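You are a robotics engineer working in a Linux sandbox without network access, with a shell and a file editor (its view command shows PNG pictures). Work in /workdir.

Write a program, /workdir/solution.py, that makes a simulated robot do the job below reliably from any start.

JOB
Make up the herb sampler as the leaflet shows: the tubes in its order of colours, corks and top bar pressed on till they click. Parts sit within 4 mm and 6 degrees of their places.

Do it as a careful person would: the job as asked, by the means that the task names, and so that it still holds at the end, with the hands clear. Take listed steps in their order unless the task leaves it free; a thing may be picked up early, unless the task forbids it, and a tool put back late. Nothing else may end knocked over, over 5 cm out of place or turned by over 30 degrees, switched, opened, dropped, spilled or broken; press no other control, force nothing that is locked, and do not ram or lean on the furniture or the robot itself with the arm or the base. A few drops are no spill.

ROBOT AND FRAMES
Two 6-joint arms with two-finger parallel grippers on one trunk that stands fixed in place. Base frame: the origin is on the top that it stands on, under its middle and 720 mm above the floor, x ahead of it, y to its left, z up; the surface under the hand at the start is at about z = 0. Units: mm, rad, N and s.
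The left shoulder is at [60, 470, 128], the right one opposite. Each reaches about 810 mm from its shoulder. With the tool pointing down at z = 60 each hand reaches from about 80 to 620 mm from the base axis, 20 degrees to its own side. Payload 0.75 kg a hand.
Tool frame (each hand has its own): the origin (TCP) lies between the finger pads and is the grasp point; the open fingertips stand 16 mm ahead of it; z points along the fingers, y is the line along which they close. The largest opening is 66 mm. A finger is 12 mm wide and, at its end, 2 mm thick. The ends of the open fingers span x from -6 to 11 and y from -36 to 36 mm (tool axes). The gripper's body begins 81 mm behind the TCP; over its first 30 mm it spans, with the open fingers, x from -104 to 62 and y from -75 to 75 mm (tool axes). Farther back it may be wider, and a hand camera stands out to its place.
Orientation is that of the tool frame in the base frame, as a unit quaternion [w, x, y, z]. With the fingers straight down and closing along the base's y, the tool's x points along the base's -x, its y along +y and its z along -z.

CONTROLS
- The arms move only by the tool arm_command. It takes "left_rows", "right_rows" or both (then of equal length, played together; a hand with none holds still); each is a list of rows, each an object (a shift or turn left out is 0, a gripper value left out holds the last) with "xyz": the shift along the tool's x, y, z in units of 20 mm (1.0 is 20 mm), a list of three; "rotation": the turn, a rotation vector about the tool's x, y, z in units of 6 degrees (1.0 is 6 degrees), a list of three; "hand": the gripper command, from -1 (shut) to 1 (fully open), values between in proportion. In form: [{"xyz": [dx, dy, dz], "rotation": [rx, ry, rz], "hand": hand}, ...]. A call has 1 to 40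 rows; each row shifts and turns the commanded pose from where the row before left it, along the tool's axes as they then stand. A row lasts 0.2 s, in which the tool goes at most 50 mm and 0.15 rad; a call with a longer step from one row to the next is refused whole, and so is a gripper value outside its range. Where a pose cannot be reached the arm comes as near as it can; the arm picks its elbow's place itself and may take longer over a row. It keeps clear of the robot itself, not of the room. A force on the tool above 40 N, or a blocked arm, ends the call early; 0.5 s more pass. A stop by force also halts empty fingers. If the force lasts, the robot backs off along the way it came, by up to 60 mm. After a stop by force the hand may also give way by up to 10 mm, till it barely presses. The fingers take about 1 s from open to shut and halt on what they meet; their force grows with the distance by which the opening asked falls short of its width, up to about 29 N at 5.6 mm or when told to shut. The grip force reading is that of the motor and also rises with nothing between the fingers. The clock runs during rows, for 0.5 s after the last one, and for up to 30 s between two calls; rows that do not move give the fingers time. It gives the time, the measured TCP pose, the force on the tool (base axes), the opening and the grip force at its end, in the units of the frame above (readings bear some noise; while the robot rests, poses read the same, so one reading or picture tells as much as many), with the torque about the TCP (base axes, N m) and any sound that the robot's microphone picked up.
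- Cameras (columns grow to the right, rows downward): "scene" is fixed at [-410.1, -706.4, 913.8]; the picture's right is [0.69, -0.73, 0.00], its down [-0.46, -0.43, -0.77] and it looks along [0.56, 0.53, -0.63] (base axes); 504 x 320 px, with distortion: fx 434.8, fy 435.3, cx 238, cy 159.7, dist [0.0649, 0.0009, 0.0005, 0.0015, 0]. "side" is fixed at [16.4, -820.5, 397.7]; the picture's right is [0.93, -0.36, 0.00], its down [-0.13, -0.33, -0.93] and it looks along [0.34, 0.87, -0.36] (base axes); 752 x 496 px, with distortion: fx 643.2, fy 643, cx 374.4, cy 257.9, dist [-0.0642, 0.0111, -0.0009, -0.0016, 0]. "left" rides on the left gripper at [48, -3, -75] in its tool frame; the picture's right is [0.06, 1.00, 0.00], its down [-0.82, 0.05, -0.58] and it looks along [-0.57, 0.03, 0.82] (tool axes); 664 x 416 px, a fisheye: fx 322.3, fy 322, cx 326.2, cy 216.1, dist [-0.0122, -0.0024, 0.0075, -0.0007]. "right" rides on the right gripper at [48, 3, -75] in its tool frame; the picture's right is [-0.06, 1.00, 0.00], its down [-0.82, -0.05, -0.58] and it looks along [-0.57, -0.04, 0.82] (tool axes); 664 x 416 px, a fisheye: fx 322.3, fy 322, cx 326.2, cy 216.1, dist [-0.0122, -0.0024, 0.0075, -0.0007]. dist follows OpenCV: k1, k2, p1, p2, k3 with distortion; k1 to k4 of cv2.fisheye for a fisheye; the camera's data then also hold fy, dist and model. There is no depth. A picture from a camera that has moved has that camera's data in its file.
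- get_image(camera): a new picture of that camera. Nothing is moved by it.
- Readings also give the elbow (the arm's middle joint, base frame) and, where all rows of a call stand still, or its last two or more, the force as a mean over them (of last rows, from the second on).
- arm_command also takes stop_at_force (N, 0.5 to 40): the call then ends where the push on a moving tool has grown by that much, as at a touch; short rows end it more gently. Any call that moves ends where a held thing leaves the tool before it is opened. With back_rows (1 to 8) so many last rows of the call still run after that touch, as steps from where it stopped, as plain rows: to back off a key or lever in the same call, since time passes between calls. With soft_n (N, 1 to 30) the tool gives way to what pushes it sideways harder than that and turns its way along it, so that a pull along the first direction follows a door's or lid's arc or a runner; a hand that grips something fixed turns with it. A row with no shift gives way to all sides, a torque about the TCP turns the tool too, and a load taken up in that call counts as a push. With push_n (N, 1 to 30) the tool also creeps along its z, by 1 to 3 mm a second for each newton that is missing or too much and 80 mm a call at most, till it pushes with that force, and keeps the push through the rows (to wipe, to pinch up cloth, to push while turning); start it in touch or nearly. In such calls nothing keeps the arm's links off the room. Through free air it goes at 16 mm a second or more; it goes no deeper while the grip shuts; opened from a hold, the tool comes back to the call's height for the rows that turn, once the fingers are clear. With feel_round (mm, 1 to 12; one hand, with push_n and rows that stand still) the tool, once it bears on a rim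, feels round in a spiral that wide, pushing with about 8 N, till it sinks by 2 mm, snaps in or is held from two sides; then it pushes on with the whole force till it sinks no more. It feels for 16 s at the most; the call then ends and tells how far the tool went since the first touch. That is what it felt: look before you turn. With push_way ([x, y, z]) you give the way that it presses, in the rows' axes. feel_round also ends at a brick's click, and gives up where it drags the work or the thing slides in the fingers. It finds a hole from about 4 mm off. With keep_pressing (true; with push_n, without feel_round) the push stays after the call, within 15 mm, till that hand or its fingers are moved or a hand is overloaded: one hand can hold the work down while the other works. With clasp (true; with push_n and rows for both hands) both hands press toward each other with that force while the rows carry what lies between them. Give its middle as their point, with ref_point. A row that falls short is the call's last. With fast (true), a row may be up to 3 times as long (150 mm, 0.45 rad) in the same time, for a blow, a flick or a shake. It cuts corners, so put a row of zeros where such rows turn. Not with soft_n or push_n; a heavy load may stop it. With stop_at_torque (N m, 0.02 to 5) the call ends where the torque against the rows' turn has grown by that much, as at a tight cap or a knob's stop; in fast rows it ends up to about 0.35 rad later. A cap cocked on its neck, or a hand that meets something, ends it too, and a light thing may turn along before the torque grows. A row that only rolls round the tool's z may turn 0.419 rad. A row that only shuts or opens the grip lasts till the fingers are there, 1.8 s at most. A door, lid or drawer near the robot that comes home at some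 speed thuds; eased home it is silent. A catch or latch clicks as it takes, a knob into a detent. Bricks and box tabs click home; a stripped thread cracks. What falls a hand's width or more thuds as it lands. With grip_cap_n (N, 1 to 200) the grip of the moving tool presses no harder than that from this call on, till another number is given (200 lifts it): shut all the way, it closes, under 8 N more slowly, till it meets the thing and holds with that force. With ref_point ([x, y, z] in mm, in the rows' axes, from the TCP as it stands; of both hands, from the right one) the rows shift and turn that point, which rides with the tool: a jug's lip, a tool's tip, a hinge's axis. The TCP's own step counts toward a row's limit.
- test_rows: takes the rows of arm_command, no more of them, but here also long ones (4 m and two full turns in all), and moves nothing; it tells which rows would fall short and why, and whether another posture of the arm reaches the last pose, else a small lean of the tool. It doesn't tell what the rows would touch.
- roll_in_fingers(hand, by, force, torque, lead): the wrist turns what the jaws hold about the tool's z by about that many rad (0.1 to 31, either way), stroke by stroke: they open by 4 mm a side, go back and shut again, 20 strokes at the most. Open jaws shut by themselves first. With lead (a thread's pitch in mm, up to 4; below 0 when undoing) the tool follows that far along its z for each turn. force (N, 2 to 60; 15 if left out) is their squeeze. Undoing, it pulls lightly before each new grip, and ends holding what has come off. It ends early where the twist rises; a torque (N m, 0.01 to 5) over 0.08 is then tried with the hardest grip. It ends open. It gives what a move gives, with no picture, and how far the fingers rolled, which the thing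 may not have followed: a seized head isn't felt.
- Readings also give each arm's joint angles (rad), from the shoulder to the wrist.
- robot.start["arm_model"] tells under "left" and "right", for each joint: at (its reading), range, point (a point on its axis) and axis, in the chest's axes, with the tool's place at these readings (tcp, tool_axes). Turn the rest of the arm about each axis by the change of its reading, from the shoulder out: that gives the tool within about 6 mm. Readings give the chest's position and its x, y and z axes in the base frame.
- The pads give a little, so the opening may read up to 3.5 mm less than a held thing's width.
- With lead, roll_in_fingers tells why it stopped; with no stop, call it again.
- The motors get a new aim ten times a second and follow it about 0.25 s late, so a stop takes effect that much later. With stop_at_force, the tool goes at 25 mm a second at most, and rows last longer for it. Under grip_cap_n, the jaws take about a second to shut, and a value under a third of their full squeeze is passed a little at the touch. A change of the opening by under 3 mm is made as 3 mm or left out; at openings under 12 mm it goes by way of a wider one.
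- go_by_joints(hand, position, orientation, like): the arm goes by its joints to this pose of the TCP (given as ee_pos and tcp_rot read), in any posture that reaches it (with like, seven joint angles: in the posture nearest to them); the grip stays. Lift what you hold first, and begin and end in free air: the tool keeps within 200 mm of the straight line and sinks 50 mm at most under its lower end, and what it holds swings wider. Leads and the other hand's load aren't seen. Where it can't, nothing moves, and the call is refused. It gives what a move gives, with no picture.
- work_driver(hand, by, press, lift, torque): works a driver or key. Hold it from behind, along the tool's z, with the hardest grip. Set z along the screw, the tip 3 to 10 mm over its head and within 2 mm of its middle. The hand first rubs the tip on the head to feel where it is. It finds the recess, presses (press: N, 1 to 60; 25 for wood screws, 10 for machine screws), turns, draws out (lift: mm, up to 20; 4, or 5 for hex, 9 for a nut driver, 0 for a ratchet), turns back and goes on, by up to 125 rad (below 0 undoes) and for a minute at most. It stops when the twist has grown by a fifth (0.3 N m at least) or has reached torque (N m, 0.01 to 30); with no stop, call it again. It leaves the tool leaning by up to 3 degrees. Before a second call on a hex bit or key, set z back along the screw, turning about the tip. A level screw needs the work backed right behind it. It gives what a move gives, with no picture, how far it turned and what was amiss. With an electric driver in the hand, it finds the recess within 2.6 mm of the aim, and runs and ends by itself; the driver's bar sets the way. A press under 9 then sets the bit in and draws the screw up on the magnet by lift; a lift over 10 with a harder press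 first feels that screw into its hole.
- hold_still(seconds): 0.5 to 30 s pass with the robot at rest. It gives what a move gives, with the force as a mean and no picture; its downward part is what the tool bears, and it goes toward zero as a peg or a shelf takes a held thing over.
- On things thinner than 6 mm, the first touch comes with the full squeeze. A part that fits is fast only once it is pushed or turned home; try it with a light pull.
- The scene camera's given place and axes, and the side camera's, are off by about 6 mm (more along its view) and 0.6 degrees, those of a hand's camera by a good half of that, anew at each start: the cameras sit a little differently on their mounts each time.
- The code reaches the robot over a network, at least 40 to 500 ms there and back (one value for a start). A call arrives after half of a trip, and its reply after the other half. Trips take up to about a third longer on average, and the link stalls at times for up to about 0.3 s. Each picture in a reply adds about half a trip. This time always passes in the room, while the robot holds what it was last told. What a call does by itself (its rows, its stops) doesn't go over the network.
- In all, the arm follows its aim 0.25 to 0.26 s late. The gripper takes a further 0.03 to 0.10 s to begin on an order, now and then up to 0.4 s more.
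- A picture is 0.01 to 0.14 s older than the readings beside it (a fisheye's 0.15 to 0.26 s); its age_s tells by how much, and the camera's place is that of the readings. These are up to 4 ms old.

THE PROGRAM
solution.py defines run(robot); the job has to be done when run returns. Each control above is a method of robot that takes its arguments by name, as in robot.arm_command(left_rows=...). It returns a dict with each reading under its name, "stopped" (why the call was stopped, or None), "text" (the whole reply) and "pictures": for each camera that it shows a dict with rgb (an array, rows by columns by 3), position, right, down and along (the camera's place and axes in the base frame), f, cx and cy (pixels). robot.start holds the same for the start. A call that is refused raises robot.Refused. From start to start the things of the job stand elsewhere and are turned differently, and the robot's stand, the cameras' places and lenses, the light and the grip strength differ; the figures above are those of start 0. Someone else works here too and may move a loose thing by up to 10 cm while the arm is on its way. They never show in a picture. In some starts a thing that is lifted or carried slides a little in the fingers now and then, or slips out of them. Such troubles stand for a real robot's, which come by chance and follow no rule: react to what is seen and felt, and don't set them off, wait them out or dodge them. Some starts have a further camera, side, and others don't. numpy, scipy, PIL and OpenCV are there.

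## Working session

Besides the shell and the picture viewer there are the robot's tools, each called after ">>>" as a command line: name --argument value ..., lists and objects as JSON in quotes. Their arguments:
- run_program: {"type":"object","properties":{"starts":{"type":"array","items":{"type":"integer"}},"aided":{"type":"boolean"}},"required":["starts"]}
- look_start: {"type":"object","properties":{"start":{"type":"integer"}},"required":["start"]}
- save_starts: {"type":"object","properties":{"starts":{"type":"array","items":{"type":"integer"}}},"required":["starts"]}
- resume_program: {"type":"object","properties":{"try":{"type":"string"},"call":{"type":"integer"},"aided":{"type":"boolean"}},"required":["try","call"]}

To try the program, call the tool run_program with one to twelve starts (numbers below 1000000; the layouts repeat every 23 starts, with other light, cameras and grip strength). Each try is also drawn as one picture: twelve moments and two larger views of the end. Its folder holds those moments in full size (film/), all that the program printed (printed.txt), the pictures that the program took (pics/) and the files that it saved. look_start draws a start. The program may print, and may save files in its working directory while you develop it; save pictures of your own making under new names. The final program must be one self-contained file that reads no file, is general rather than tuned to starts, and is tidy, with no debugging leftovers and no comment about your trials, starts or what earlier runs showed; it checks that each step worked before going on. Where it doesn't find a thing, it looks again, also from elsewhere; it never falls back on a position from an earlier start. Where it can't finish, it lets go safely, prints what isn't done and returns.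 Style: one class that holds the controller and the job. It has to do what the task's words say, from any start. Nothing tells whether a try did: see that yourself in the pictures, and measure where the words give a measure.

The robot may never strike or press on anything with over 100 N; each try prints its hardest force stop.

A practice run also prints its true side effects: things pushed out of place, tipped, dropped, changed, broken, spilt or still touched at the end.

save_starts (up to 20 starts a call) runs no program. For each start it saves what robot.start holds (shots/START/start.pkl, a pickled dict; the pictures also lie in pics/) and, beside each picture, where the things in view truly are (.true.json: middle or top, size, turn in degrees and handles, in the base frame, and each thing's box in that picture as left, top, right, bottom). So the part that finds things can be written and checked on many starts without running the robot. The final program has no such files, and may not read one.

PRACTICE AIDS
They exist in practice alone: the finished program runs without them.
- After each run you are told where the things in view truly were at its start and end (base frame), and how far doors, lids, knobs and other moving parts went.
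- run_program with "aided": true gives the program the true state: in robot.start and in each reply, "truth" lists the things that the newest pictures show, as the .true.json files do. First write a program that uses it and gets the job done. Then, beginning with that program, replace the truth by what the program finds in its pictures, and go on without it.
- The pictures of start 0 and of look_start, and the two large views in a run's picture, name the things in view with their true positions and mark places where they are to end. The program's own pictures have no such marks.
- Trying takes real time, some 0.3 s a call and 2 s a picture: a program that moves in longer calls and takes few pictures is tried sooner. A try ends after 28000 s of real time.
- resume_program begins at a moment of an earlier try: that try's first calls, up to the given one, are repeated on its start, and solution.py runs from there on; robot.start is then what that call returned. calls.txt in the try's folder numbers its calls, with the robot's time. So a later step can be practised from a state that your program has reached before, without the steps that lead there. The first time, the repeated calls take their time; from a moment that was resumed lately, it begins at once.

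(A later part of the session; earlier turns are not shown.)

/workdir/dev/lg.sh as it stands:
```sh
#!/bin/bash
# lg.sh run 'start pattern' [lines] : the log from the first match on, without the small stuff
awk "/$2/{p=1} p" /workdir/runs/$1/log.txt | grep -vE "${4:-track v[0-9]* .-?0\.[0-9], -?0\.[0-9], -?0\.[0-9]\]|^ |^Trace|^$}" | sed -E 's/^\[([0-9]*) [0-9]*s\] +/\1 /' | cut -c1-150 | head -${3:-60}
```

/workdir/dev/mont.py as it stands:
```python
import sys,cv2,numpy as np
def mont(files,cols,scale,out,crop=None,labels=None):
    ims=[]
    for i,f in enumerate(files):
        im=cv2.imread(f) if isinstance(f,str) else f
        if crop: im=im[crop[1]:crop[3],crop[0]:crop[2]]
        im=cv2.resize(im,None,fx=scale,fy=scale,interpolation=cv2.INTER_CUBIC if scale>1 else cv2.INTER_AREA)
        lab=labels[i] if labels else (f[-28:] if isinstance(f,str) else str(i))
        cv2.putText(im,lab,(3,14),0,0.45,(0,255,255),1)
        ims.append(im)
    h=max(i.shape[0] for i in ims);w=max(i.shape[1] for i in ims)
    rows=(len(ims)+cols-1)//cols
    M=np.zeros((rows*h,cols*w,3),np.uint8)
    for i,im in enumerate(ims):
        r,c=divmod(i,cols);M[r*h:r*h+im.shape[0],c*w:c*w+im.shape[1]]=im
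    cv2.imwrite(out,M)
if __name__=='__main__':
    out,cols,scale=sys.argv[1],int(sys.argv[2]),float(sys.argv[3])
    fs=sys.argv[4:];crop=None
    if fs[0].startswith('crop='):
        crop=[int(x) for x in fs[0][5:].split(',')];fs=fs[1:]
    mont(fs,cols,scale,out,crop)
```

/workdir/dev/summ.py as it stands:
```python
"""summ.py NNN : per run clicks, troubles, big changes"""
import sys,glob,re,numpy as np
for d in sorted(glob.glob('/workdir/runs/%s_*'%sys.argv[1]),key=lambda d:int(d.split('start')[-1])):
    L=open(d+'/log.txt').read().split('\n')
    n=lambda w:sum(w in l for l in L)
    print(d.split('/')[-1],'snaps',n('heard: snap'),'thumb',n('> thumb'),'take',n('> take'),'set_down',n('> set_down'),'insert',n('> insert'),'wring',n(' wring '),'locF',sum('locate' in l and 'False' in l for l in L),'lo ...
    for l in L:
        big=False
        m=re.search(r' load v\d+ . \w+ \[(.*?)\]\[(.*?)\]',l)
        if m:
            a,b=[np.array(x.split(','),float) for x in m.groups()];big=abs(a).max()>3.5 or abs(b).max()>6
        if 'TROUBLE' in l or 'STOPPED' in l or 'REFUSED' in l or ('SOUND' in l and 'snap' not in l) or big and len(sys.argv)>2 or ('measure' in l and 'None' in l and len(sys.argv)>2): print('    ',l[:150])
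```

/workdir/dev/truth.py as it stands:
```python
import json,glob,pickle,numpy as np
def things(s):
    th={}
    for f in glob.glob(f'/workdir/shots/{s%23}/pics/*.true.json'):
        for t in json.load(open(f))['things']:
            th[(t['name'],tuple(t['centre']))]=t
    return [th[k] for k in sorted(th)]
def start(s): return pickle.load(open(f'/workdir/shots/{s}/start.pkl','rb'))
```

>>> run_program --starts '[3,6,9,14,15,16,17,18,19,20,21,22]'

```text
start 3: the program ran to its end; ended at 739 s after 457 calls; force stops 0; side effects: none; picture: runs/022_start3/film.png
truly, at the start (base frame, mm): teak tube stand middle [334.0, 14.0, 73.0], turned -87.0 degrees; moringa tube middle [350.0, 377.0, 61.0], turned -90.0 degrees; roselle tube middle [290.0, 377.0, 61.0], turned -90.0 degrees; lemongrass tube middle [350.0, 261.0, 61.0], turned -90.0 degrees; blue pea tube middle [290.0, 319.0, 61.0], turned -90.0 degrees; turmeric tube middle [290.0, 261.0, 61.0], turned -90.0 degrees; basil tube middle [350.0, 319.0, 61.0], turned -90.0 degrees; cork middle [294.0, -189.0, 18.0], turned 22.0 degrees; cork middle [340.0, -263.0, 18.0], turned -68.0 degrees; cork middle [313.0, -329.0, 18.0], turned -135.0 degrees; cork middle [365.0, -197.0, 18.0], turned 89.0 degrees; cork middle [408.0, -281.0, 12.0], turned 60.0 degrees; cork middle [378.0, -354.0, 13.0], turned -22.0 degrees; top bar middle [441.0, 43.0, 8.0], turned -89.0 degrees; small parts board middle [333.0, -252.0, 3.0], turned -91.0 degrees; filling block middle [320.0, 319.0, 13.0], turned -90.0 degrees
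truly, at the end (base frame, mm): teak tube stand middle [334.0, 14.0, 73.0], turned -87.0 degrees; moringa tube middle [329.0, 119.0, 65.0], turned -144.0 degrees; roselle tube middle [331.0, 77.0, 65.0], turned -125.0 degrees; lemongrass tube middle [333.0, 36.0, 65.0], turned -111.0 degrees; blue pea tube middle [335.0, -7.0, 65.0], turned -128.0 degrees; turmeric tube middle [337.0, -48.0, 65.0], turned -89.0 degrees; basil tube middle [339.0, -91.0, 65.0], turned -119.0 degrees; cork middle [335.0, -7.0, 121.0], turned 65.0 degrees; cork middle [339.0, -91.0, 121.0], turned -41.0 degrees; cork middle [331.0, 77.0, 121.0], turned -130.0 degrees; cork middle [337.0, -48.0, 121.0], turned 110.0 degrees; cork middle [333.0, 36.0, 121.0], turned 94.0 degrees; cork middle [329.0, 119.0, 121.0], turned -25.0 degrees; top bar middle [334.0, 14.0, 142.0], turned -87.0 degrees; filling block middle [320.0, 319.0, 13.0], turned -90.0 degrees; tea towel middle [348.0, -476.0, 12.0], its own corners [[223.0, -441.0, 1.0], [210.0, -563.0, 1.0], [488.0, -580.0, 1.0], [500.0, -439.0, 1.0]], 47% lying open

start 6: the program ran to its end; ended at 961 s after 506 calls; force stops 0; side effects: none; picture: runs/022_start6/film.png
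truly, at the start (base frame, mm): teak tube stand middle [296.0, 50.0, 73.0], turned -121.0 degrees; moringa tube middle [360.0, 378.0, 61.0], turned -76.0 degrees; roselle tube middle [302.0, 364.0, 61.0], turned -76.0 degrees; lemongrass tube middle [388.0, 266.0, 61.0], turned -76.0 degrees; blue pea tube middle [316.0, 308.0, 61.0], turned -76.0 degrees; turmeric tube middle [330.0, 251.0, 61.0], turned -76.0 degrees; basil tube middle [374.0, 322.0, 61.0], turned -76.0 degrees; cork middle [313.0, -151.0, 13.0], turned -126.0 degrees; cork middle [311.0, -252.0, 18.0], turned 74.0 degrees; cork middle [386.0, -336.0, 12.0], turned 39.0 degrees; cork middle [404.0, -170.0, 12.0], turned 163.0 degrees; cork middle [421.0, -264.0, 13.0], turned -172.0 degrees; cork middle [341.0, -357.0, 13.0], turned 133.0 degrees; top bar middle [456.0, 30.0, 8.0], turned -90.0 degrees; small parts board middle [340.0, -261.0, 3.0], turned -106.0 degrees; filling block middle [345.0, 315.0, 13.0], turned -76.0 degrees
truly, at the end (base frame, mm): teak tube stand middle [296.0, 50.0, 73.0], turned -121.0 degrees; moringa tube middle [349.0, 140.0, 65.0], turned -132.0 degrees; roselle tube middle [329.0, 104.0, 65.0], turned -143.0 degrees; lemongrass tube middle [307.0, 69.0, 65.0], turned -105.0 degrees; blue pea tube middle [286.0, 32.0, 65.0], turned -134.0 degrees; turmeric tube middle [265.0, -4.0, 65.0], turned -128.0 degrees; basil tube middle [242.0, -40.0, 65.0], turned -141.0 degrees; cork middle [307.0, 69.0, 121.0], turned -132.0 degrees; cork middle [265.0, -4.0, 121.0], turned 93.0 degrees; cork middle [242.0, -40.0, 121.0], turned 91.0 degrees; cork middle [286.0, 32.0, 121.0], turned -179.0 degrees; cork middle [329.0, 104.0, 121.0], turned -176.0 degrees;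 cork middle [349.0, 140.0, 121.0], turned -178.0 degrees; top bar middle [296.0, 50.0, 142.0], turned -121.0 degrees; filling block middle [345.0, 315.0, 13.0], turned -76.0 degrees; tea towel middle [347.0, -476.0, 12.0], its own corners [[223.0, -440.0, 1.0], [208.0, -563.0, 1.0], [486.0, -578.0, 1.0], [500.0, -438.0, 1.0]], 47% lying open

start 9: the program ran to its end; ended at 1693 s after 957 calls; force stops 0; side effects: none; picture: runs/022_start9/film.png
truly, at the start (base frame, mm): teak tube stand middle [330.0, 68.0, 73.0], turned -81.0 degrees; moringa tube middle [338.0, 438.0, 61.0], turned -54.0 degrees; roselle tube middle [289.0, 403.0, 61.0], turned -54.0 degrees; lemongrass tube middle [405.0, 344.0, 61.0], turned -54.0 degrees; blue pea tube middle [323.0, 356.0, 61.0], turned -54.0 degrees; turmeric tube middle [356.0, 309.0, 61.0], turned -54.0 degrees; basil tube middle [371.0, 391.0, 61.0], turned -54.0 degrees; cork middle [285.0, -154.0, 18.0], turned 99.0 degrees; cork middle [322.0, -206.0, 18.0], turned 17.0 degrees; cork middle [323.0, -266.0, 18.0], turned 36.0 degrees; cork middle [344.0, -145.0, 18.0], turned 99.0 degrees; cork middle [372.0, -185.0, 18.0], turned 177.0 degrees; cork middle [374.0, -253.0, 18.0], turned 31.0 degrees; top bar middle [446.0, 51.0, 8.0], turned -90.0 degrees; filling block middle [347.0, 374.0, 13.0], turned -54.0 degrees; small parts board middle [323.0, -205.0, 3.0], turned -81.0 degrees
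truly, at the end (base frame, mm): teak tube stand middle [330.0, 68.0, 73.0], turned -81.0 degrees; moringa tube middle [314.0, 172.0, 65.0], turned -117.0 degrees; roselle tube middle [321.0, 131.0, 65.0], turned -89.0 degrees; lemongrass tube middle [327.0, 89.0, 65.0], turned -85.0 degrees; blue pea tube middle [334.0, 48.0, 65.0], turned -96.0 degrees; turmeric tube middle [340.0, 5.0, 65.0], turned -92.0 degrees; basil tube middle [346.0, -35.0, 65.0], turned -106.0 degrees; cork middle [340.0, 5.0, 121.0], turned 98.0 degrees; cork middle [327.0, 89.0, 121.0], turned 26.0 degrees; cork middle [315.0, 169.0, 127.0], turned 3.0 degrees; cork middle [334.0, 48.0, 121.0], turned 60.0 degrees; cork middle [346.0, -35.0, 121.0], turned -156.0 degrees; cork middle [321.0, 131.0, 121.0], turned 92.0 degrees; top bar middle [446.0, 51.0, 8.0], turned -90.0 degrees; filling block middle [346.0, 374.0, 13.0], turned -54.0 degrees; tea towel middle [347.0, -429.0, 15.0], its own corners [[223.0, -391.0, 1.0], [210.0, -513.0, 1.0], [485.0, -526.0, 1.0], [499.0, -384.0, 1.0]], 44% lying open
Stopped, because no cork is to be had. Not done: cork 1, top bar.

start 14: the program ran to its end; ended at 809 s after 487 calls; force stops 0; side effects: none; picture: runs/022_start14/film.png
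truly, at the start (base frame, mm): teak tube stand middle [340.0, 37.0, 73.0], turned -92.0 degrees; moringa tube middle [361.0, 402.0, 61.0], turned -88.0 degrees; roselle tube middle [301.0, 399.0, 61.0], turned -88.0 degrees; lemongrass tube middle [366.0, 286.0, 61.0], turned -88.0 degrees; blue pea tube middle [303.0, 341.0, 61.0], turned -88.0 degrees; turmeric tube middle [306.0, 283.0, 61.0], turned -88.0 degrees; basil tube middle [363.0, 344.0, 61.0], turned -88.0 degrees; cork middle [296.0, -216.0, 18.0], turned 98.0 degrees; cork middle [293.0, -284.0, 18.0], turned -24.0 degrees; cork middle [312.0, -326.0, 18.0], turned 98.0 degrees; cork middle [355.0, -207.0, 18.0], turned 98.0 degrees; cork middle [383.0, -254.0, 18.0], turned 12.0 degrees; cork middle [371.0, -318.0, 18.0], turned 98.0 degrees; top bar middle [444.0, 98.0, 8.0], turned -83.0 degrees; small parts board middle [333.0, -267.0, 3.0], turned -82.0 degrees; filling block middle [333.0, 343.0, 13.0], turned -88.0 degrees
truly, at the end (base frame, mm): teak tube stand middle [340.0, 37.0, 73.0], turned -92.0 degrees; moringa tube middle [343.0, 142.0, 65.0], turned -152.0 degrees; roselle tube middle [342.0, 100.0, 65.0], turned -132.0 degrees; lemongrass tube middle [341.0, 58.0, 65.0], turned -118.0 degrees; blue pea tube middle [340.0, 16.0, 65.0], turned -137.0 degrees; turmeric tube middle [339.0, -26.0, 65.0], turned -97.0 degrees; basil tube middle [337.0, -68.0, 65.0], turned -127.0 degrees; cork middle [339.0, -26.0, 121.0], turned 109.0 degrees; cork middle [341.0, 58.0, 121.0], turned -49.0 degrees; cork middle [343.0, 142.0, 121.0], turned 154.0 degrees; cork middle [340.0, 16.0, 121.0], turned 130.0 degrees; cork middle [337.0, -68.0, 121.0], turned 52.0 degrees; cork middle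 [342.0, 100.0, 121.0], turned -155.0 degrees; top bar middle [340.0, 37.0, 142.0], turned -92.0 degrees; filling block middle [333.0, 343.0, 13.0], turned -88.0 degrees; tea towel middle [347.0, -479.0, 15.0], its own corners [[223.0, -441.0, 1.0], [210.0, -563.0, 1.0], [485.0, -576.0, 1.0], [499.0, -434.0, 1.0]], 44% lying open

start 15: the program ran to its end; ended at 968 s after 522 calls; force stops 0; side effects: none; picture: runs/022_start15/film.png
truly, at the start (base frame, mm): teak tube stand middle [324.0, 59.0, 73.0], turned -85.0 degrees; moringa tube middle [368.0, 406.0, 61.0], turned -74.0 degrees; roselle tube middle [310.0, 389.0, 61.0], turned -74.0 degrees; lemongrass tube middle [400.0, 295.0, 61.0], turned -74.0 degrees; blue pea tube middle [326.0, 334.0, 61.0], turned -74.0 degrees; turmeric tube middle [343.0, 278.0, 61.0], turned -74.0 degrees; basil tube middle [384.0, 350.0, 61.0], turned -74.0 degrees; cork middle [290.0, -137.0, 13.0], turned 167.0 degrees; cork middle [291.0, -240.0, 18.0], turned 83.0 degrees; cork middle [315.0, -341.0, 12.0], turned -175.0 degrees; cork middle [341.0, -170.0, 18.0], turned -165.0 degrees; cork middle [351.0, -248.0, 18.0], turned 83.0 degrees; cork middle [385.0, -303.0, 13.0], turned 107.0 degrees; top bar middle [444.0, 54.0, 8.0], turned -86.0 degrees; small parts board middle [321.0, -244.0, 3.0], turned -97.0 degrees; filling block middle [355.0, 342.0, 13.0], turned -74.0 degrees
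truly, at the end (base frame, mm): teak tube stand middle [244.0, 80.0, 73.0], turned -81.0 degrees; moringa tube middle [228.0, 184.0, 65.0], turned -144.0 degrees; roselle tube middle [235.0, 143.0, 65.0], turned -121.0 degrees; lemongrass tube middle [241.0, 101.0, 65.0], turned -113.0 degrees; blue pea tube middle [248.0, 59.0, 65.0], turned -114.0 degrees; turmeric tube middle [254.0, 18.0, 65.0], turned -107.0 degrees; basil tube middle [260.0, -24.0, 65.0], turned -115.0 degrees; cork middle [235.0, 143.0, 121.0], turned -119.0 degrees; cork middle [254.0, 18.0, 121.0], turned 107.0 degrees; cork middle [241.0, 101.0, 121.0], turned -134.0 degrees; cork middle [248.0, 59.0, 121.0], turned -143.0 degrees; cork middle [260.0, -24.0, 121.0], turned 115.0 degrees; cork middle [228.0, 184.0, 121.0], turned -48.0 degrees; top bar middle [244.0, 80.0, 142.0], turned -82.0 degrees; filling block middle [355.0, 342.0, 13.0], turned -74.0 degrees; tea towel middle [347.0, -479.0, 15.0], its own corners [[223.0, -441.0, 1.0], [210.0, -563.0, 1.0], [485.0, -576.0, 1.0], [499.0, -434.0, 1.0]], 44% lying open

start 16: the program ran to its end; ended at 808 s after 496 calls; force stops 0; side effects: none; picture: runs/022_start16/film.png
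truly, at the start (base frame, mm): teak tube stand middle [286.0, -22.0, 73.0], turned -65.0 degrees; moringa tube middle [388.0, 319.0, 61.0], turned -105.0 degrees; roselle tube middle [330.0, 334.0, 61.0], turned -105.0 degrees; lemongrass tube middle [359.0, 207.0, 61.0], turned -105.0 degrees; blue pea tube middle [316.0, 278.0, 61.0], turned -105.0 degrees; turmeric tube middle [301.0, 222.0, 61.0], turned -105.0 degrees; basil tube middle [373.0, 263.0, 61.0], turned -105.0 degrees; cork middle [303.0, -214.0, 12.0], turned 95.0 degrees; cork middle [288.0, -317.0, 14.0], turned -105.0 degrees; cork middle [352.0, -351.0, 18.0], turned 168.0 degrees; cork middle [407.0, -247.0, 18.0], turned 83.0 degrees; cork middle [401.0, -302.0, 18.0], turned 83.0 degrees; cork middle [377.0, -391.0, 12.0], turned -91.0 degrees; top bar middle [439.0, 5.0, 8.0], turned -94.0 degrees; small parts board middle [371.0, -299.0, 3.0], turned -97.0 degrees; filling block middle [345.0, 270.0, 13.0], turned -105.0 degrees
truly, at the end (base frame, mm): teak tube stand middle [286.0, -22.0, 73.0], turned -65.0 degrees; moringa tube middle [241.0, 74.0, 65.0], turned -144.0 degrees; roselle tube middle [259.0, 35.0, 65.0], turned -144.0 degrees; lemongrass tube middle [277.0, -3.0, 65.0], turned -113.0 degrees; blue pea tube middle [295.0, -41.0, 65.0], turned -133.0 degrees; turmeric tube middle [313.0, -78.0, 65.0], turned -154.0 degrees; basil tube middle [330.0, -117.0, 65.0], turned -125.0 degrees; cork middle [295.0, -41.0, 121.0], turned 137.0 degrees; cork middle [241.0, 74.0, 121.0], turned 96.0 degrees; cork middle [277.0, -3.0, 121.0], turned -115.0 degrees; cork middle [313.0, -78.0, 121.0], turned 120.0 degrees; cork middle [330.0, -117.0, 121.0], turned 142.0 degrees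; cork middle [259.0, 35.0, 121.0], turned -36.0 degrees; top bar middle [286.0, -22.0, 142.0], turned -65.0 degrees; filling block middle [344.0, 271.0, 13.0], turned -105.0 degrees; small parts board middle [371.0, -299.0, 3.0], turned -97.0 degrees

start 17: the program ran to its end; ended at 1327 s after 626 calls; force stops 0; side effects: none; picture: runs/022_start17/film.png
truly, at the start (base frame, mm): teak tube stand middle [352.0, 26.0, 73.0], turned -102.0 degrees; moringa tube middle [354.0, 403.0, 61.0], turned -63.0 degrees; roselle tube middle [300.0, 376.0, 61.0], turned -63.0 degrees; lemongrass tube middle [406.0, 300.0, 61.0], turned -63.0 degrees; blue pea tube middle [327.0, 324.0, 61.0], turned -63.0 degrees; turmeric tube middle [353.0, 273.0, 61.0], turned -63.0 degrees; basil tube middle [380.0, 352.0, 61.0], turned -63.0 degrees; cork middle [308.0, -194.0, 18.0], turned 90.0 degrees; cork middle [320.0, -256.0, 18.0], turned 141.0 degrees; cork middle [298.0, -356.0, 13.0], turned 2.0 degrees; cork middle [377.0, -145.0, 13.0], turned -18.0 degrees; cork middle [413.0, -225.0, 14.0], turned -78.0 degrees; cork middle [368.0, -306.0, 18.0], turned 90.0 degrees; top bar middle [463.0, -135.0, 8.0], turned -87.0 degrees; small parts board middle [338.0, -250.0, 3.0], turned -90.0 degrees; filling block middle [353.0, 338.0, 13.0], turned -63.0 degrees
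truly, at the end (base frame, mm): teak tube stand middle [352.0, 26.0, 73.0], turned -102.0 degrees; moringa tube middle [374.0, 128.0, 65.0], turned -136.0 degrees; roselle tube middle [364.0, 88.0, 65.0], turned -113.0 degrees; lemongrass tube middle [357.0, 46.0, 65.0], turned -93.0 degrees; blue pea tube middle [348.0, 5.0, 65.0], turned -121.0 degrees; turmeric tube middle [339.0, -36.0, 65.0], turned -100.0 degrees; basil tube middle [331.0, -77.0, 65.0], turned -129.0 degrees; cork middle [348.0, 5.0, 121.0], turned 137.0 degrees; cork middle [339.0, -36.0, 121.0], turned 165.0 degrees; cork middle [374.0, 128.0, 121.0], turned -27.0 degrees; cork middle [357.0, 46.0, 121.0], turned -92.0 degrees; cork middle [364.0, 88.0, 121.0], turned 150.0 degrees; cork middle [331.0, -77.0, 121.0], turned 111.0 degrees; top bar middle [352.0, 26.0, 142.0], turned -102.0 degrees; filling block middle [352.0, 338.0, 13.0], turned -63.0 degrees; tea towel middle [346.0, -476.0, 14.0], its own corners [[223.0, -432.0, 1.0], [210.0, -563.0, 1.0], [485.0, -576.0, 1.0], [500.0, -434.0, 1.0]], 46% lying open

start 18: the program ran to its end; ended at 849 s after 473 calls; force stops 0; side effects: none; picture: runs/022_start18/film.png
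truly, at the start (base frame, mm): teak tube stand middle [283.0, 67.0, 73.0], turned -104.0 degrees; moringa tube middle [378.0, 391.0, 61.0], turned -94.0 degrees; roselle tube middle [318.0, 396.0, 61.0], turned -94.0 degrees; lemongrass tube middle [370.0, 276.0, 61.0], turned -94.0 degrees; blue pea tube middle [314.0, 338.0, 61.0], turned -94.0 degrees; turmeric tube middle [310.0, 280.0, 61.0], turned -94.0 degrees; basil tube middle [374.0, 334.0, 61.0], turned -94.0 degrees; cork middle [294.0, -207.0, 18.0], turned 23.0 degrees; cork middle [310.0, -255.0, 18.0], turned 87.0 degrees; cork middle [255.0, -318.0, 13.0], turned -89.0 degrees; cork middle [372.0, -202.0, 18.0], turned 87.0 degrees; cork middle [386.0, -244.0, 18.0], turned 5.0 degrees; cork middle [410.0, -353.0, 13.0], turned -131.0 degrees; top bar middle [443.0, 13.0, 8.0], turned -88.0 degrees; small parts board middle [340.0, -256.0, 3.0], turned -93.0 degrees; sampler leaflet middle [595.0, -35.0, 133.0], turned -86.0 degrees
truly, at the end (base frame, mm): teak tube stand middle [283.0, 67.0, 73.0], turned -104.0 degrees; moringa tube middle [308.0, 168.0, 65.0], turned -167.0 degrees; roselle tube middle [297.0, 128.0, 65.0], turned -152.0 degrees; lemongrass tube middle [288.0, 87.0, 65.0], turned -123.0 degrees; blue pea tube middle [278.0, 46.0, 65.0], turned -156.0 degrees; turmeric tube middle [268.0, 5.0, 65.0], turned -130.0 degrees; basil tube middle [258.0, -35.0, 65.0], turned -146.0 degrees; cork middle [268.0, 5.0, 121.0], turned 20.0 degrees; cork middle [288.0, 87.0, 121.0], turned 108.0 degrees; cork middle [297.0, 128.0, 121.0], turned -101.0 degrees; cork middle [278.0, 46.0, 121.0], turned 63.0 degrees; cork middle [258.0, -35.0, 121.0], turned 33.0 degrees; cork middle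 [308.0, 168.0, 121.0], turned -45.0 degrees; top bar middle [283.0, 67.0, 142.0], turned -104.0 degrees; filling block middle [344.0, 336.0, 13.0], turned -94.0 degrees; tea towel middle [347.0, -479.0, 14.0], its own corners [[223.0, -441.0, 1.0], [210.0, -563.0, 1.0], [485.0, -576.0, 1.0], [500.0, -434.0, 1.0]], 44% lying open

start 19: the program ran to its end; ended at 1785 s after 987 calls; force stops 0; side effects: none; picture: runs/022_start19/film.png
truly, at the start (base frame, mm): teak tube stand middle [327.0, 44.0, 73.0], turned -94.0 degrees; moringa tube middle [368.0, 373.0, 61.0], turned -90.0 degrees; roselle tube middle [308.0, 373.0, 61.0], turned -90.0 degrees; lemongrass tube middle [368.0, 257.0, 61.0], turned -90.0 degrees; blue pea tube middle [308.0, 315.0, 61.0], turned -90.0 degrees; turmeric tube middle [308.0, 257.0, 61.0], turned -90.0 degrees; basil tube middle [368.0, 315.0, 61.0], turned -90.0 degrees; cork middle [287.0, -147.0, 12.0], turned 85.0 degrees; cork middle [303.0, -265.0, 18.0], turned 99.0 degrees; cork middle [269.0, -345.0, 13.0], turned -70.0 degrees; cork middle [366.0, -195.0, 18.0], turned -34.0 degrees; cork middle [362.0, -255.0, 18.0], turned 99.0 degrees; cork middle [424.0, -341.0, 13.0], turned 54.0 degrees; top bar middle [443.0, 130.0, 8.0], turned -87.0 degrees; small parts board middle [332.0, -260.0, 3.0], turned -81.0 degrees; filling block middle [338.0, 315.0, 13.0], turned -90.0 degrees
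truly, at the end (base frame, mm): teak tube stand middle [334.0, 36.0, 73.0], turned -90.0 degrees; moringa tube middle [333.0, 141.0, 65.0], turned -146.0 degrees; roselle tube middle [334.0, 99.0, 65.0], turned -122.0 degrees; lemongrass tube middle [334.0, 57.0, 65.0], turned -117.0 degrees; blue pea tube middle [335.0, 15.0, 65.0], turned -116.0 degrees; turmeric tube middle [335.0, -27.0, 65.0], turned -87.0 degrees; basil tube middle [334.0, -70.0, 65.0], turned -123.0 degrees; cork middle [335.0, 15.0, 121.0], turned 45.0 degrees; cork middle [334.0, 57.0, 121.0], turned 132.0 degrees; cork middle [223.0, -91.0, 12.0], turned 37.0 degrees; cork middle [335.0, -27.0, 121.0], turned -9.0 degrees; cork middle [334.0, -70.0, 121.0], turned 123.0 degrees; cork middle [334.0, 99.0, 121.0], turned -126.0 degrees; top bar middle [443.0, 130.0, 8.0], turned -87.0 degrees; filling block middle [338.0, 315.0, 13.0], turned -90.0 degrees; tea towel middle [347.0, -479.0, 15.0], its own corners [[223.0, -441.0, 1.0], [210.0, -563.0, 1.0], [485.0, -576.0, 1.0], [500.0, -434.0, 1.0]], 44% lying open
Stopped, because the stand is not to be seen. Not done: cork 1, top bar.

start 20: the program ran to its end; ended at 964 s after 532 calls; force stops 0; side effects: none; picture: runs/022_start20/film.png
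truly, at the start (base frame, mm): teak tube stand middle [354.0, 17.0, 73.0], turned -92.0 degrees; moringa tube middle [379.0, 409.0, 61.0], turned -80.0 degrees; roselle tube middle [320.0, 399.0, 61.0], turned -80.0 degrees; lemongrass tube middle [399.0, 295.0, 61.0], turned -80.0 degrees; blue pea tube middle [330.0, 342.0, 61.0], turned -80.0 degrees; turmeric tube middle [340.0, 285.0, 61.0], turned -80.0 degrees; basil tube middle [389.0, 352.0, 61.0], turned -80.0 degrees; cork middle [287.0, -191.0, 18.0], turned 41.0 degrees; cork middle [404.0, -313.0, 12.0], turned 161.0 degrees; cork middle [301.0, -346.0, 13.0], turned -2.0 degrees; cork middle [337.0, -195.0, 18.0], turned -78.0 degrees; cork middle [420.0, -198.0, 13.0], turned 82.0 degrees; cork middle [353.0, -294.0, 18.0], turned 4.0 degrees; top bar middle [435.0, 29.0, 8.0], turned -89.0 degrees; small parts board middle [338.0, -250.0, 3.0], turned -90.0 degrees; filling block middle [359.0, 347.0, 13.0], turned -80.0 degrees
truly, at the end (base frame, mm): teak tube stand middle [354.0, 17.0, 73.0], turned -92.0 degrees; moringa tube middle [359.0, 121.0, 65.0], turned -147.0 degrees; roselle tube middle [357.0, 80.0, 65.0], turned -128.0 degrees; lemongrass tube middle [355.0, 38.0, 65.0], turned -100.0 degrees; blue pea tube middle [353.0, -4.0, 65.0], turned -131.0 degrees; turmeric tube middle [351.0, -46.0, 65.0], turned -93.0 degrees; basil tube middle [350.0, -88.0, 65.0], turned -123.0 degrees; cork middle [353.0, -4.0, 121.0], turned 48.0 degrees; cork middle [355.0, 38.0, 121.0], turned -166.0 degrees; cork middle [359.0, 121.0, 121.0], turned 0.0 degrees; cork middle [351.0, -46.0, 121.0], turned -66.0 degrees; cork middle [357.0, 80.0, 121.0], turned 54.0 degrees; cork middle [350.0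, -88.0, 121.0], turned 30.0 degrees; top bar middle [354.0, 17.0, 142.0], turned -92.0 degrees; filling block middle [358.0, 347.0, 13.0], turned -79.0 degrees; tea towel middle [346.0, -477.0, 14.0], its own corners [[223.0, -439.0, 1.0], [209.0, -563.0, 1.0], [485.0, -576.0, 1.0], [500.0, -434.0, 1.0]], 46% lying open

start 21: the program ran to its end; ended at 815 s after 476 calls; force stops 0; side effects: none; picture: runs/022_start21/film.png
truly, at the start (base frame, mm): teak tube stand middle [334.0, 23.0, 73.0], turned -88.0 degrees; moringa tube middle [405.0, 388.0, 61.0], turned -101.0 degrees; roselle tube middle [346.0, 399.0, 61.0], turned -101.0 degrees; lemongrass tube middle [383.0, 274.0, 61.0], turned -101.0 degrees; blue pea tube middle [335.0, 342.0, 61.0], turned -101.0 degrees; turmeric tube middle [324.0, 285.0, 61.0], turned -101.0 degrees; basil tube middle [394.0, 331.0, 61.0], turned -101.0 degrees; cork middle [281.0, -201.0, 18.0], turned 46.0 degrees; cork middle [404.0, -254.0, 12.0], turned 11.0 degrees; cork middle [305.0, -322.0, 18.0], turned 97.0 degrees; cork middle [361.0, -206.0, 18.0], turned 97.0 degrees; cork middle [361.0, -299.0, 18.0], turned 31.0 degrees; cork middle [375.0, -355.0, 13.0], turned 29.0 degrees; top bar middle [438.0, 32.0, 8.0], turned -88.0 degrees; small parts board middle [338.0, -265.0, 3.0], turned -83.0 degrees; filling block middle [364.0, 337.0, 13.0], turned -101.0 degrees
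truly, at the end (base frame, mm): teak tube stand middle [287.0, 1.0, 73.0], turned -90.0 degrees; moringa tube middle [288.0, 106.0, 65.0], turned -162.0 degrees; roselle tube middle [287.0, 64.0, 65.0], turned -141.0 degrees; lemongrass tube middle [287.0, 22.0, 65.0], turned -101.0 degrees; blue pea tube middle [287.0, -21.0, 65.0], turned -151.0 degrees; turmeric tube middle [287.0, -62.0, 65.0], turned -140.0 degrees; basil tube middle [287.0, -105.0, 65.0], turned -154.0 degrees; cork middle [287.0, -21.0, 121.0], turned 69.0 degrees; cork middle [287.0, -105.0, 121.0], turned 38.0 degrees; cork middle [287.0, 64.0, 121.0], turned 125.0 degrees; cork middle [287.0, 22.0, 121.0], turned 62.0 degrees; cork middle [288.0, 106.0, 121.0], turned -178.0 degrees; top bar middle [287.0, 1.0, 142.0], turned -90.0 degrees; filling block middle [364.0, 337.0, 13.0], turned -101.0 degrees; tea towel middle [347.0, -479.0, 15.0], its own corners [[223.0, -441.0, 1.0], [210.0, -563.0, 1.0], [486.0, -576.0, 1.0], [500.0, -434.0, 1.0]], 44% lying open; small parts board middle [338.0, -265.0, 3.0], turned -83.0 degrees

start 22: the program ran to its end; ended at 931 s after 494 calls; force stops 0; side effects: none; picture: runs/022_start22/film.png
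truly, at the start (base frame, mm): teak tube stand middle [335.0, -33.0, 73.0], turned -93.0 degrees; moringa tube middle [386.0, 327.0, 61.0], turned -105.0 degrees; roselle tube middle [328.0, 343.0, 61.0], turned -105.0 degrees; lemongrass tube middle [357.0, 215.0, 61.0], turned -105.0 degrees; blue pea tube middle [314.0, 287.0, 61.0], turned -105.0 degrees; turmeric tube middle [299.0, 231.0, 61.0], turned -105.0 degrees; basil tube middle [371.0, 271.0, 61.0], turned -105.0 degrees; cork middle [264.0, -238.0, 13.0], turned 90.0 degrees; cork middle [308.0, -300.0, 18.0], turned 90.0 degrees; cork middle [308.0, -356.0, 18.0], turned 90.0 degrees; cork middle [410.0, -219.0, 13.0], turned -63.0 degrees; cork middle [368.0, -300.0, 18.0], turned 90.0 degrees; cork middle [403.0, -385.0, 12.0], turned -89.0 degrees; top bar middle [422.0, -6.0, 8.0], turned -88.0 degrees; filling block middle [342.0, 279.0, 13.0], turned -105.0 degrees; sampler leaflet middle [595.0, 17.0, 133.0], turned -83.0 degrees
truly, at the end (base frame, mm): teak tube stand middle [335.0, -33.0, 73.0], turned -93.0 degrees; moringa tube middle [340.0, 72.0, 65.0], turned -160.0 degrees; roselle tube middle [339.0, 30.0, 65.0], turned -141.0 degrees; lemongrass tube middle [336.0, -11.0, 65.0], turned -159.0 degrees; blue pea tube middle [333.0, -53.0, 65.0], turned -149.0 degrees; turmeric tube middle [331.0, -96.0, 65.0], turned -154.0 degrees; basil tube middle [329.0, -138.0, 65.0], turned -136.0 degrees; cork middle [340.0, 72.0, 121.0], turned -144.0 degrees; cork middle [333.0, -53.0, 121.0], turned 111.0 degrees; cork middle [329.0, -138.0, 121.0], turned 121.0 degrees; cork middle [339.0, 30.0, 121.0], turned 35.0 degrees; cork middle [331.0, -96.0, 121.0], turned 118.0 degrees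; cork middle [336.0, -11.0, 121.0], turned -47.0 degrees; top bar middle [335.0, -33.0, 142.0], turned -93.0 degrees; filling block middle [341.0, 279.0, 13.0], turned -105.0 degrees; small parts board middle [338.0, -300.0, 3.0], turned -90.0 degrees
```

```bash
cd /workdir/dev; mkdir -p src_022; cp src/*.py src_022/; python3 summ.py 022 | cut -c1-170 | head -90
```

```text
022_start3 snaps 7 thumb 7 take 14 set_down 1 insert 13 wring 6 locF 0 loadF 0 trackNone 0 [457 739s] CHE
022_start6 snaps 7 thumb 7 take 16 set_down 2 insert 13 wring 7 locF 0 loadF 0 trackNone 0 [506 961s] CHE
     [102 191s] STOPPED arm_command stopped in row 6 (left hand): the held thing left the tool; the commanded pose is now the measured one
     [102 191s] TROUBLE in take tube([353.0, 385.7, 57.3] t0) plan(L [-16, 10, 0] c2) : the tube has slipped out of the fingers
022_start9 snaps 5 thumb 5 take 16 set_down 2 insert 12 wring 9 locF 2 loadF 0 trackNone 0 [957 1693s] CH
     [423 754s] TROUBLE in put cork 1 : cork 1 sits askew
     [501 901s] TROUBLE in put cork 1 : no cork is to be had
     [576 1027s] TROUBLE in put cork 1 : no cork is to be had
     [652 1154s] TROUBLE in put cork 1 : no cork is to be had
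     [728 1287s] TROUBLE in put cork 1 : no cork is to be had
     [804 1420s] TROUBLE in put cork 1 : no cork is to be had
     [880 1553s] TROUBLE in put cork 1 : no cork is to be had
     [956 1686s] TROUBLE in put cork 1 : no cork is to be had
022_start14 snaps 7 thumb 7 take 15 set_down 2 insert 13 wring 13 locF 0 loadF 0 trackNone 0 [487 809s] CHE
     [338 565s] TROUBLE in carry R [24] 30 0.48 : the cork cannot be brought to its place
022_start15 snaps 7 thumb 7 take 16 set_down 3 insert 13 wring 5 locF 0 loadF 0 trackNone 51 [522 968s] CHE
022_start16 snaps 7 thumb 7 take 14 set_down 1 insert 14 wring 7 locF 0 loadF 0 trackNone 2 [496 808s] CHE
     [144 238s] TROUBLE in insert L [-105.0, 0.0, 10.0] : the stand is not where it was
022_start17 snaps 7 thumb 7 take 21 set_down 9 insert 13 wring 10 locF 2 loadF 0 trackNone 0 [626 1327s] CH
     [359 749s] TROUBLE in carry R [24] 36.00 0.95 : the cork cannot be brought to its place
     [361 751s] TROUBLE in carry R [24] 30 0.48 : the cork cannot be brought to its place
     [381 795s] TROUBLE in carry R [24] 36.00 0.95 : the cork cannot be brought to its place
     [383 797s] TROUBLE in carry R [24] 30 0.48 : the cork cannot be brought to its place
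     [411 859s] TROUBLE in set_down R [24] : the right arm does not reach [202. -48.  54.]
022_start18 snaps 7 thumb 7 take 16 set_down 2 insert 13 wring 5 locF 1 loadF 0 trackNone 0 [473 849s] CHE
022_start19 snaps 5 thumb 5 take 17 set_down 4 insert 12 wring 8 locF 1 loadF 0 trackNone 83 [987 1784s] CH
     [424 725s] TROUBLE in take cork([261.5, -343.8, 12.0] t69) plan(R [11, 50, 0] c13) : the fingers missed the cork
     [485 872s] TROUBLE in insert L [105.0, 0.0, 109.0] : the stand is not where it was
     [567 1023s] TROUBLE in survey_stand  : the stand is not to be seen
     [649 1170s] TROUBLE in survey_stand  : the stand is not to be seen
     [731 1317s] TROUBLE in survey_stand  : the stand is not to be seen
     [813 1466s] TROUBLE in survey_stand  : the stand is not to be seen
     [895 1614s] TROUBLE in survey_stand  : the stand is not to be seen
     [977 1757s] TROUBLE in survey_stand  : the stand is not to be seen
022_start20 snaps 7 thumb 7 take 17 set_down 5 insert 13 wring 6 locF 1 loadF 0 trackNone 0 [532 964s] CHE
     [357 655s] TROUBLE in carry R [24] 36.00 0.95 : the cork cannot be brought to its place
     [359 656s] TROUBLE in carry R [24] 30 0.48 : the cork cannot be brought to its place
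022_start21 snaps 7 thumb 7 take 14 set_down 1 insert 13 wring 8 locF 0 loadF 0 trackNone 11 [476 815s] CHE
     [389 658s] TROUBLE in carry R [24] 30 0.48 : the cork cannot be brought to its place
022_start22 snaps 7 thumb 7 take 17 set_down 2 insert 13 wring 8 locF 1 loadF 0 trackNone 0 [494 931s] CHE
     [408 769s] TROUBLE in take cork([215.0, -90.0, 11.4] t0) plan(L [-75, 10, 0] c6) : the fingers missed the cork
```

```bash
cd /workdir/dev; ./lg.sh 022_start9 '> put cork 1' 60 '^$'
```

```text
372 > put cork 1
372 > take cork([326.4, -258.9, 18.4] t1) plan(R [38, 10, 0] c1)
376 locate v376 cork([326.4, -258.9, 18.4] t1) -> False
376 find_corks v376 -> [cork([294.3, -166.7, 15.7] t1)]
376 > take cork([294.3, -166.7, 15.7] t1) plan(R [37, 10, 0] c1)
379 locate v379 cork([294.3, -169.9, 17.6] t1) -> True
381 opening 0 25.2 33.2
382 > set_down R [24]
383 carry R [24] 36.00 0.95 -> 3
385 load v385 R True [0.0, -0.2, 1.0][0.2, -0.5, -0.0]
391 opening 38.20 38.2 0.1
392 > take cork([215.0, -30.0, 11.4] t0) plan(L [-58, 10, 0] c6)
396 locate v396 cork([215.4, -29.4, 11.3] t0) -> True
398 opening 0 25.3 33.5
400 carry L [24] 30 0.48 -> 11
400 > insert L [105.0, 0.0, 109.0]
402 track v402 [0.2, 0.1, 0.0][-0.0, 0.0, 0.0] fit(68 0.82)
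402 load v402 L True [-6.7, 0.2, -1.5][0.2, -27.1, 0.1]
405 track v405 [0.3, 0.2, 0.0][0.0, 0.0, -0.0] fit(76 0.92)
405 load v405 L True [-1.2, 0.1, 0.4][-0.2, -2.5, -0.1]
406 ease [-0.1, -0.3, -2.5, 0.4] -> [-0.1, 0.2, -0.3, 0.3]
407 ease [-0.1, 0.2, -9.3, 0.3] -> [0.1, 0.2, -3.1, -0.4]
408 wring [0.9, -0.4, -2.3, -0.7]
409 ease [-0.8, 0.6, -6.0, 0.3] -> [0.1, 1.0, -5.4, 0.0]
410 wring [-0.3, -0.3, -0.1, -0.3]
411 ease [0.4, 1.4, -6.0, 0.3] -> [-0.0, 1.1, -5.8, -0.8]
412 wring [0.3, -0.1, -0.7, -0.9]
413 ease [-0.3, 1.2, -5.6, 0.1] -> [-0.5, 0.7, -5.5, -0.2]
414 wring [-0.4, 0.3, -0.5, -1.3]
415 ease [-0.1, 0.4, -5.0, 1.0] -> [-0.1, 0.4, -5.0, -0.4]
416 wring [0.7, 0.2, -0.6, -0.8]
417 ease [-0.8, 0.2, -4.4, 0.3] -> [-0.7, 0.3, -4.5, -0.4]
418 wring [-0.3, -0.3, -0.6, 0.0]
420 opening 38.30 38.3 0.1
421 > inspect cork 1
423 track v423 [0.2, 0.3, -0.0][0.0, 0.0, -0.0] fit(95 0.94)
423 measure v423 cork 1 [0.7, -4.4, 9.4][1.7, 0.4, 0.0]
423 TROUBLE in put cork 1 : cork 1 sits askew
423 > recover 
425 > put cork 1
425 > take cork([310.8, 172.1, 129.8] t2) plan(L [-80, 10, 0] c8)
428 locate v428 cork([310.8, 172.1, 129.8] t2) -> False
428 find_corks v428 -> []
431 find_corks v431 -> []
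434 find_corks v434 -> []
437 find_corks v437 -> []
440 find_corks v440 -> []
443 find_corks v443 -> []
446 find_corks v446 -> []
449 find_corks v449 -> []
452 find_corks v452 -> []
455 find_corks v455 -> []
458 find_corks v458 -> []
461 find_corks v461 -> []
464 find_corks v464 -> []
468 find_corks v468 -> []
471 find_corks v471 -> []
474 find_corks v474 -> []
477 find_corks v477 -> []
480 find_corks v480 -> []
```

```bash
cd /workdir/dev; grep -n "track v" ../runs/022_start19/log.txt | grep None | head -5; ./lg.sh 022_start19 'track v[0-9]* None' 75 '^$|ease|pressed'; cat show.py
```

```text
21:[31 51s]     track v22 None None
410:[485 872s]     track v485 None None
415:[491 885s]     track v491 None None
417:[494 890s]     track v494 None None
420:[500 900s]     track v500 None None
31 track v22 None None
31 find_stand v22 -> None
31 calibrate_mount [v22 v25 v28 v31] -> True
31 track v25 [0.3, -6.4, 6.4][2.8, 0.0, 1.3] fit(248 0.96)
31 find_stand v25 -> fit(248 0.96)
31 track v28 [-0.1, -0.8, 0.3][0.1, 0.2, -0.1] fit(204 0.91)
31 track v31 [1.4, 1.1, 1.0][-0.2, 0.1, -0.1] fit(222 0.98)
31 track v22 [0.1, -0.1, 0.0][-0.0, 0.0, -0.0] fit(270 0.97)
31 plate_side v22 -> 1.00
31 plate_side v25 -> -0.00
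31 plate_side v28 -> -0.00
31 plate_side v31 -> 1.00
31 CHECKPOINT 031 31
31 CHECKPOINT 031 31
31 > survey_leaflet 
35 find_tubes v35 -> [tube([302.6, 258.6, 61.3] t0) tube([363.1, 257.8, 59.0] t0) tube([303.2, 374.3, 61.5] t0) tube([363.4, 374.0, 60.3] t0) tube([36
38 find_tubes v38 -> [tube([303.0, 258.6, 59.7] t0) tube([303.5, 374.5, 59.5] t0) tube([303.1, 316.5, 59.8] t0) tube([365.6, 315.8, 55.3] t0) tube([36
41 find_bars v41 -> []
41 CHECKPOINT 041 41
44 find_bars v44 -> []
47 find_bars v47 -> []
50 find_bars v50 -> [top bar([436.7, 130.3, 6.8] t0)]
50 CHECKPOINT 050 50
54 find_corks v54 -> [cork([296.0, -263.7, 14.7] t1) cork([281.2, -146.2, 10.5] t1) cork([416.7, -342.4, 12.9] t92) cork([361.1, -192.4, 11.9] t0) cor
54 CHECKPOINT 054 54
54 > put tube 3
54 > take tube([363.1, 257.8, 59.0] t0) plan(L [-35, 10, 0] c0)
57 locate v57 tube([362.7, 257.5, 58.8] t0) -> True
59 opening 0 23.9 33.2
61 carry L [24] 52 0.80 -> 14
61 > insert L [21.0, 0.0, 10.0]
63 track v63 [0.0, 0.3, -0.0][0.0, -0.0, 0.0] fit(71 0.95)
63 load v63 L True [-0.3, -1.7, -0.6][1.0, -0.1, -0.2]
66 track v66 [0.1, 0.0, -0.0][0.0, 0.0, 0.0] fit(58 0.83)
66 load v66 L True [-0.1, -0.1, -0.5][0.0, -0.1, -0.0]
74 wring [-1.6, 1.6, -2.9, 0.1]
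78 opening 36.90 36.9 0.0
79 > inspect tube 3
81 track v81 [-0.1, -0.2, -0.1][0.0, -0.0, 0.0] fit(70 0.81)
81 measure v81 tube 3 [-0.6, 0.7, 0.7][-0.3, 0.1, -0.0]
81 CHECKPOINT 081 81
81 > put tube 2
81 > take tube([303.5, 374.5, 59.5] t0) plan(L [-21, 10, 0] c0)
84 locate v84 tube([303.4, 373.8, 58.1] t0) -> True
86 opening 0 23.9 32.9
88 carry L [24] 52 0.80 -> 14
88 > insert L [63.0, 0.0, 10.0]
90 track v90 [-0.0, 0.1, 0.0][0.0, 0.0, 0.0] fit(53 0.88)
90 load v90 L True [0.5, -0.8, -0.6][0.5, 0.2, -0.1]
93 track v93 [0.1, 0.1, 0.0][-0.0, 0.0, 0.0] fit(47 0.80)
93 load v93 L True [-0.1, -0.1, -0.3][0.0, -0.1, -0.0]
102 opening 36.90 36.9 0.0
103 > inspect tube 2
105 track v105 [0.0, -0.0, 0.0][-0.0, 0.0, 0.0] fit(53 0.84)
105 measure v105 tube 2 [0.5, -0.2, -1.4][0.1, 0.3, 0.0]
105 CHECKPOINT 105 105
105 > put tube 1
105 > take tube([363.9, 374.3, 58.5] t0) plan(L [-17, 10, 0] c1)
108 locate v108 tube([363.0, 373.5, 58.8] t0) -> True
110 opening 0 23.7 33.0
112 carry L [24] 52 0.80 -> 13
112 > insert L [105.0, 0.0, 10.0]
114 track v114 [-0.3, -0.1, 0.1][0.0, -0.0, -0.0] fit(79 0.89)
114 load v114 L True [0.4, -0.4, -0.4][0.3, 0.1, -0.1]
117 track v117 [-0.1, -0.1, 0.1][0.0, -0.0, 0.0] fit(81 0.89)
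117 load v117 L True [-0.1, -0.0, -0.5][-0.0, -0.1, 0.0]
123 wring [-1.6, 0.3, -3.4, -1.9]
127 opening 36.70 36.7 0.1
128 > inspect tube 1
130 track v130 [-0.1, -0.0, 0.0][-0.0, -0.0, 0.0] fit(121 0.88)
130 measure v130 tube 1 [-0.4, 0.2, -1.0][-0.0, 0.3, 0.0]
130 CHECKPOINT 130 130
130 > put tube 6
130 > take tube([365.6, 315.8, 55.3] t0) plan(L [-27, 18, 0] c2)
133 locate v133 tube([362.7, 315.2, 58.9] t0) -> True
"""show.py run:num[:crop] ... -> /tmp/a.png with the believed stand, fingers and load drawn in"""
import sys
from off import *
ims=[];cache={}
cols=int(sys.argv[1]);scale=float(sys.argv[2])
for a in sys.argv[3:]:
    name,nums,*box=a.split(':');R=cache.setdefault(name,None) or Run(name);cache[name]=R
    for num in nums.split(','):
        k=max(k for k,e in enumerate(R.views) if e['number']<=int(num))
        v=R.view(k);H=R.H
        if k+1<len(R.views):
            e=R.views[k+1];H.state=e['state'].copy();H.place(v)
            for arm,l in zip((H.left,H.right),e['world']['loads']):
                if arm.load and l: arm.load.held=l['held']
        im=image(v,scale)
        outline(im,v,H.stand(),stand_outline,scale,(255,255,0),.8);outline(im,v,v.tool,lambda e:finger_outline(v.opening),scale,(0,255,0),.8)
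        for arm in (H.left,H.right):
            if arm.load: outline(im,v,H.pose(arm)@arm.load.held,arm.load.kind.outline,scale,(255,0,255),.8)
        for p in H.parts: outline(im,v,p.pose,p.kind.outline,scale,(0,0,255),.7)
        if box: l,t,r,b=(np.array(box[0].split(','),float)*scale).astype(int);im=im[t:b,l:r].copy()
        ims.append(label(im,'%s %d %s'%(name,v.number,v.arm.name)))
ims+=[0*ims[0]]*(-len(ims)%cols)
cv2.imwrite('/tmp/a.png',np.vstack([np.hstack(ims[i:i+cols]) for i in range(0,len(ims),cols)]))
```

```bash
cd /workdir/dev; rm -f /tmp/a.png; python3 show.py 3 1.6 022_start9:396,402,405,423,428:170,130,500,416; cat off.py
```

```text
import os
os.environ['OMP_NUM_THREADS']=os.environ['OPENBLAS_NUM_THREADS']='1'
"""offline access to the pictures of a run"""
import pickle,glob,os,json,copy
from sol import *
cv2.setNumThreads(0)
from mont import mont
import truth
exec(open('/workdir/dev/debug.py').read())
class Fake:
    class Refused(Exception): pass
class Run:
        s.path=path if os.path.isdir(path) else '/workdir/runs/'+path
        s.L=pickle.load(open(s.path+'/log.pkl','rb'));s.seed=int(s.path.rstrip('/').split('start')[-1])
        files=sorted((f for f in glob.glob(s.path+'/pics/*.png') if not os.path.basename(f).startswith('000_')),key=lambda f:int(os.path.basename(f).split('_')[0]))
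        gi=[i for i,c in enumerate(s.L['calls']) if c[0]=='get_image']
        s.files=dict(zip(gi,files[len(files)-len(gi):]));s.views=s.L['views']
        r=Fake();r.start=s.L['start'];s.H=HerbSampler(r)
    def view(s,k,final=False):
        e=s.views[k];H=s.H;arm=getattr(H,e['arm']);i=max(j for j in s.files if j<e['number'])
        H.reading=e['reading'];src=s.L if final else e
        H.state=src['state'].copy();H.doubt=src['doubt'].copy();arm.mount=e['mount'] if 'mount' in e else e['mounts'][0];arm.grey=e['grey'];restore(H,e['world'])
        pic=dict(s.L['calls'][i][2]['pictures'][e['arm']]);pic['rgb']=cv2.imread(s.files[i])[...,::-1]
        v=H.make_view(arm,pic);v.tag=e['tag'];v.truth=s.L['calls'][i][2].get('truth');v.number=e['number'];v.file=s.files[i];return v
    def find(s,word): return [k for k,e in enumerate(s.views) if word in e['tag']]
    def at(s,number): return [k for k,e in enumerate(s.views) if e['number']==number][0]
def image(v,scale=1):
    im=np.ascontiguousarray(v.rgb[...,::-1].astype(np.uint8))
    return cv2.resize(im,None,fx=scale,fy=scale,interpolation=cv2.INTER_CUBIC) if scale!=1 else im
def dots(im,px,scale=1,col=(255,0,255),r=1):
    for p in np.atleast_2d(px):
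        if np.isfinite(p).all() and abs(p).max()<5000: cv2.circle(im,tuple((((p+.5)*scale-.5)*16).round().astype(int).tolist()),int(r*16),col,-1,cv2.LINE_AA,4)
def outline(im,v,pose,shape,scale=1,col=(255,0,255),r=1):
    o=shape(apply(inverse(pose),v.pose[:3,3]));dots(im,pixels_of(v,apply(pose,o[:,:3])),scale,col,r)
def crop(im,c,half,scale=1):
    c=(np.array(c)*scale).astype(int);h=(np.array(half)*scale*np.ones(2)).astype(int)
    p=cv2.copyMakeBorder(im,4000//4,4000//4,4000//4,4000//4,cv2.BORDER_CONSTANT);c=np.clip(c,-1000+h,np.array(im.shape[1::-1])+1000-h)+1000
    return p[c[1]-h[1]:c[1]+h[1],c[0]-h[0]:c[0]+h[0]].copy()
def label(im,text): cv2.putText(im,text,(3,13),0,.42,(0,0,0),3);cv2.putText(im,text,(3,13),0,.42,(0,255,255),1);return im
def start_view(s,name):
    r=Fake();r.start=truth.start(s);H=HerbSampler(r);arm=getattr(H,name);r.get_image=lambda camera:r.start;r.hold_still=lambda seconds:r.start
    return H,H.look(arm)
def true_in(s,name): return json.load(open(f'/workdir/shots/{s}/pics/000_{name}.true.json'))['things']

def replay(path):
    """views in order with a calibration that is redone by the present code"""
    R=Run(path);r=Fake();r.start=R.L['start'];H=HerbSampler(r)
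    for e in R.views:
        arm=getattr(H,e['arm']);i=max(j for j in R.files if j<e['number']);H.reading=e['reading']
        if arm.mount is None: arm.mount=e['mount'] if 'mount' in e else e['mounts'][0]
        pic=dict(R.L['calls'][i][2]['pictures'][e['arm']]);pic['rgb']=cv2.imread(R.files[i])[...,::-1]
        v=H.make_view(arm,pic);v.tag=e['tag'];v.seed=R.seed;v.number=e['number'];yield H,v

def views_of(path,*tags):
    """views with the final offline calibration"""
    st=pickle.load(open(path+'/recal.pkl','rb'))
    for H,v in replay(path):
        if v.tag.startswith(tags):
            H.state,H.doubt=st[0].copy(),st[1].copy();H.place(v);H.mask_fingers(v);yield H,v
def nearest(seed,word,p):
    ts=[t for t in truth.things(seed) if word in t['name']]
    if not ts: return None,np.full(3,999.)
    t=min(ts,key=lambda t:np.linalg.norm(t['centre']-p));return t,p-t['centre']
RUNS=sorted(glob.glob('/workdir/runs/00[79]*'))
def pmap(f,xs):
    from multiprocessing import Pool
    with Pool(2) as P: return P.map(f,xs)
```

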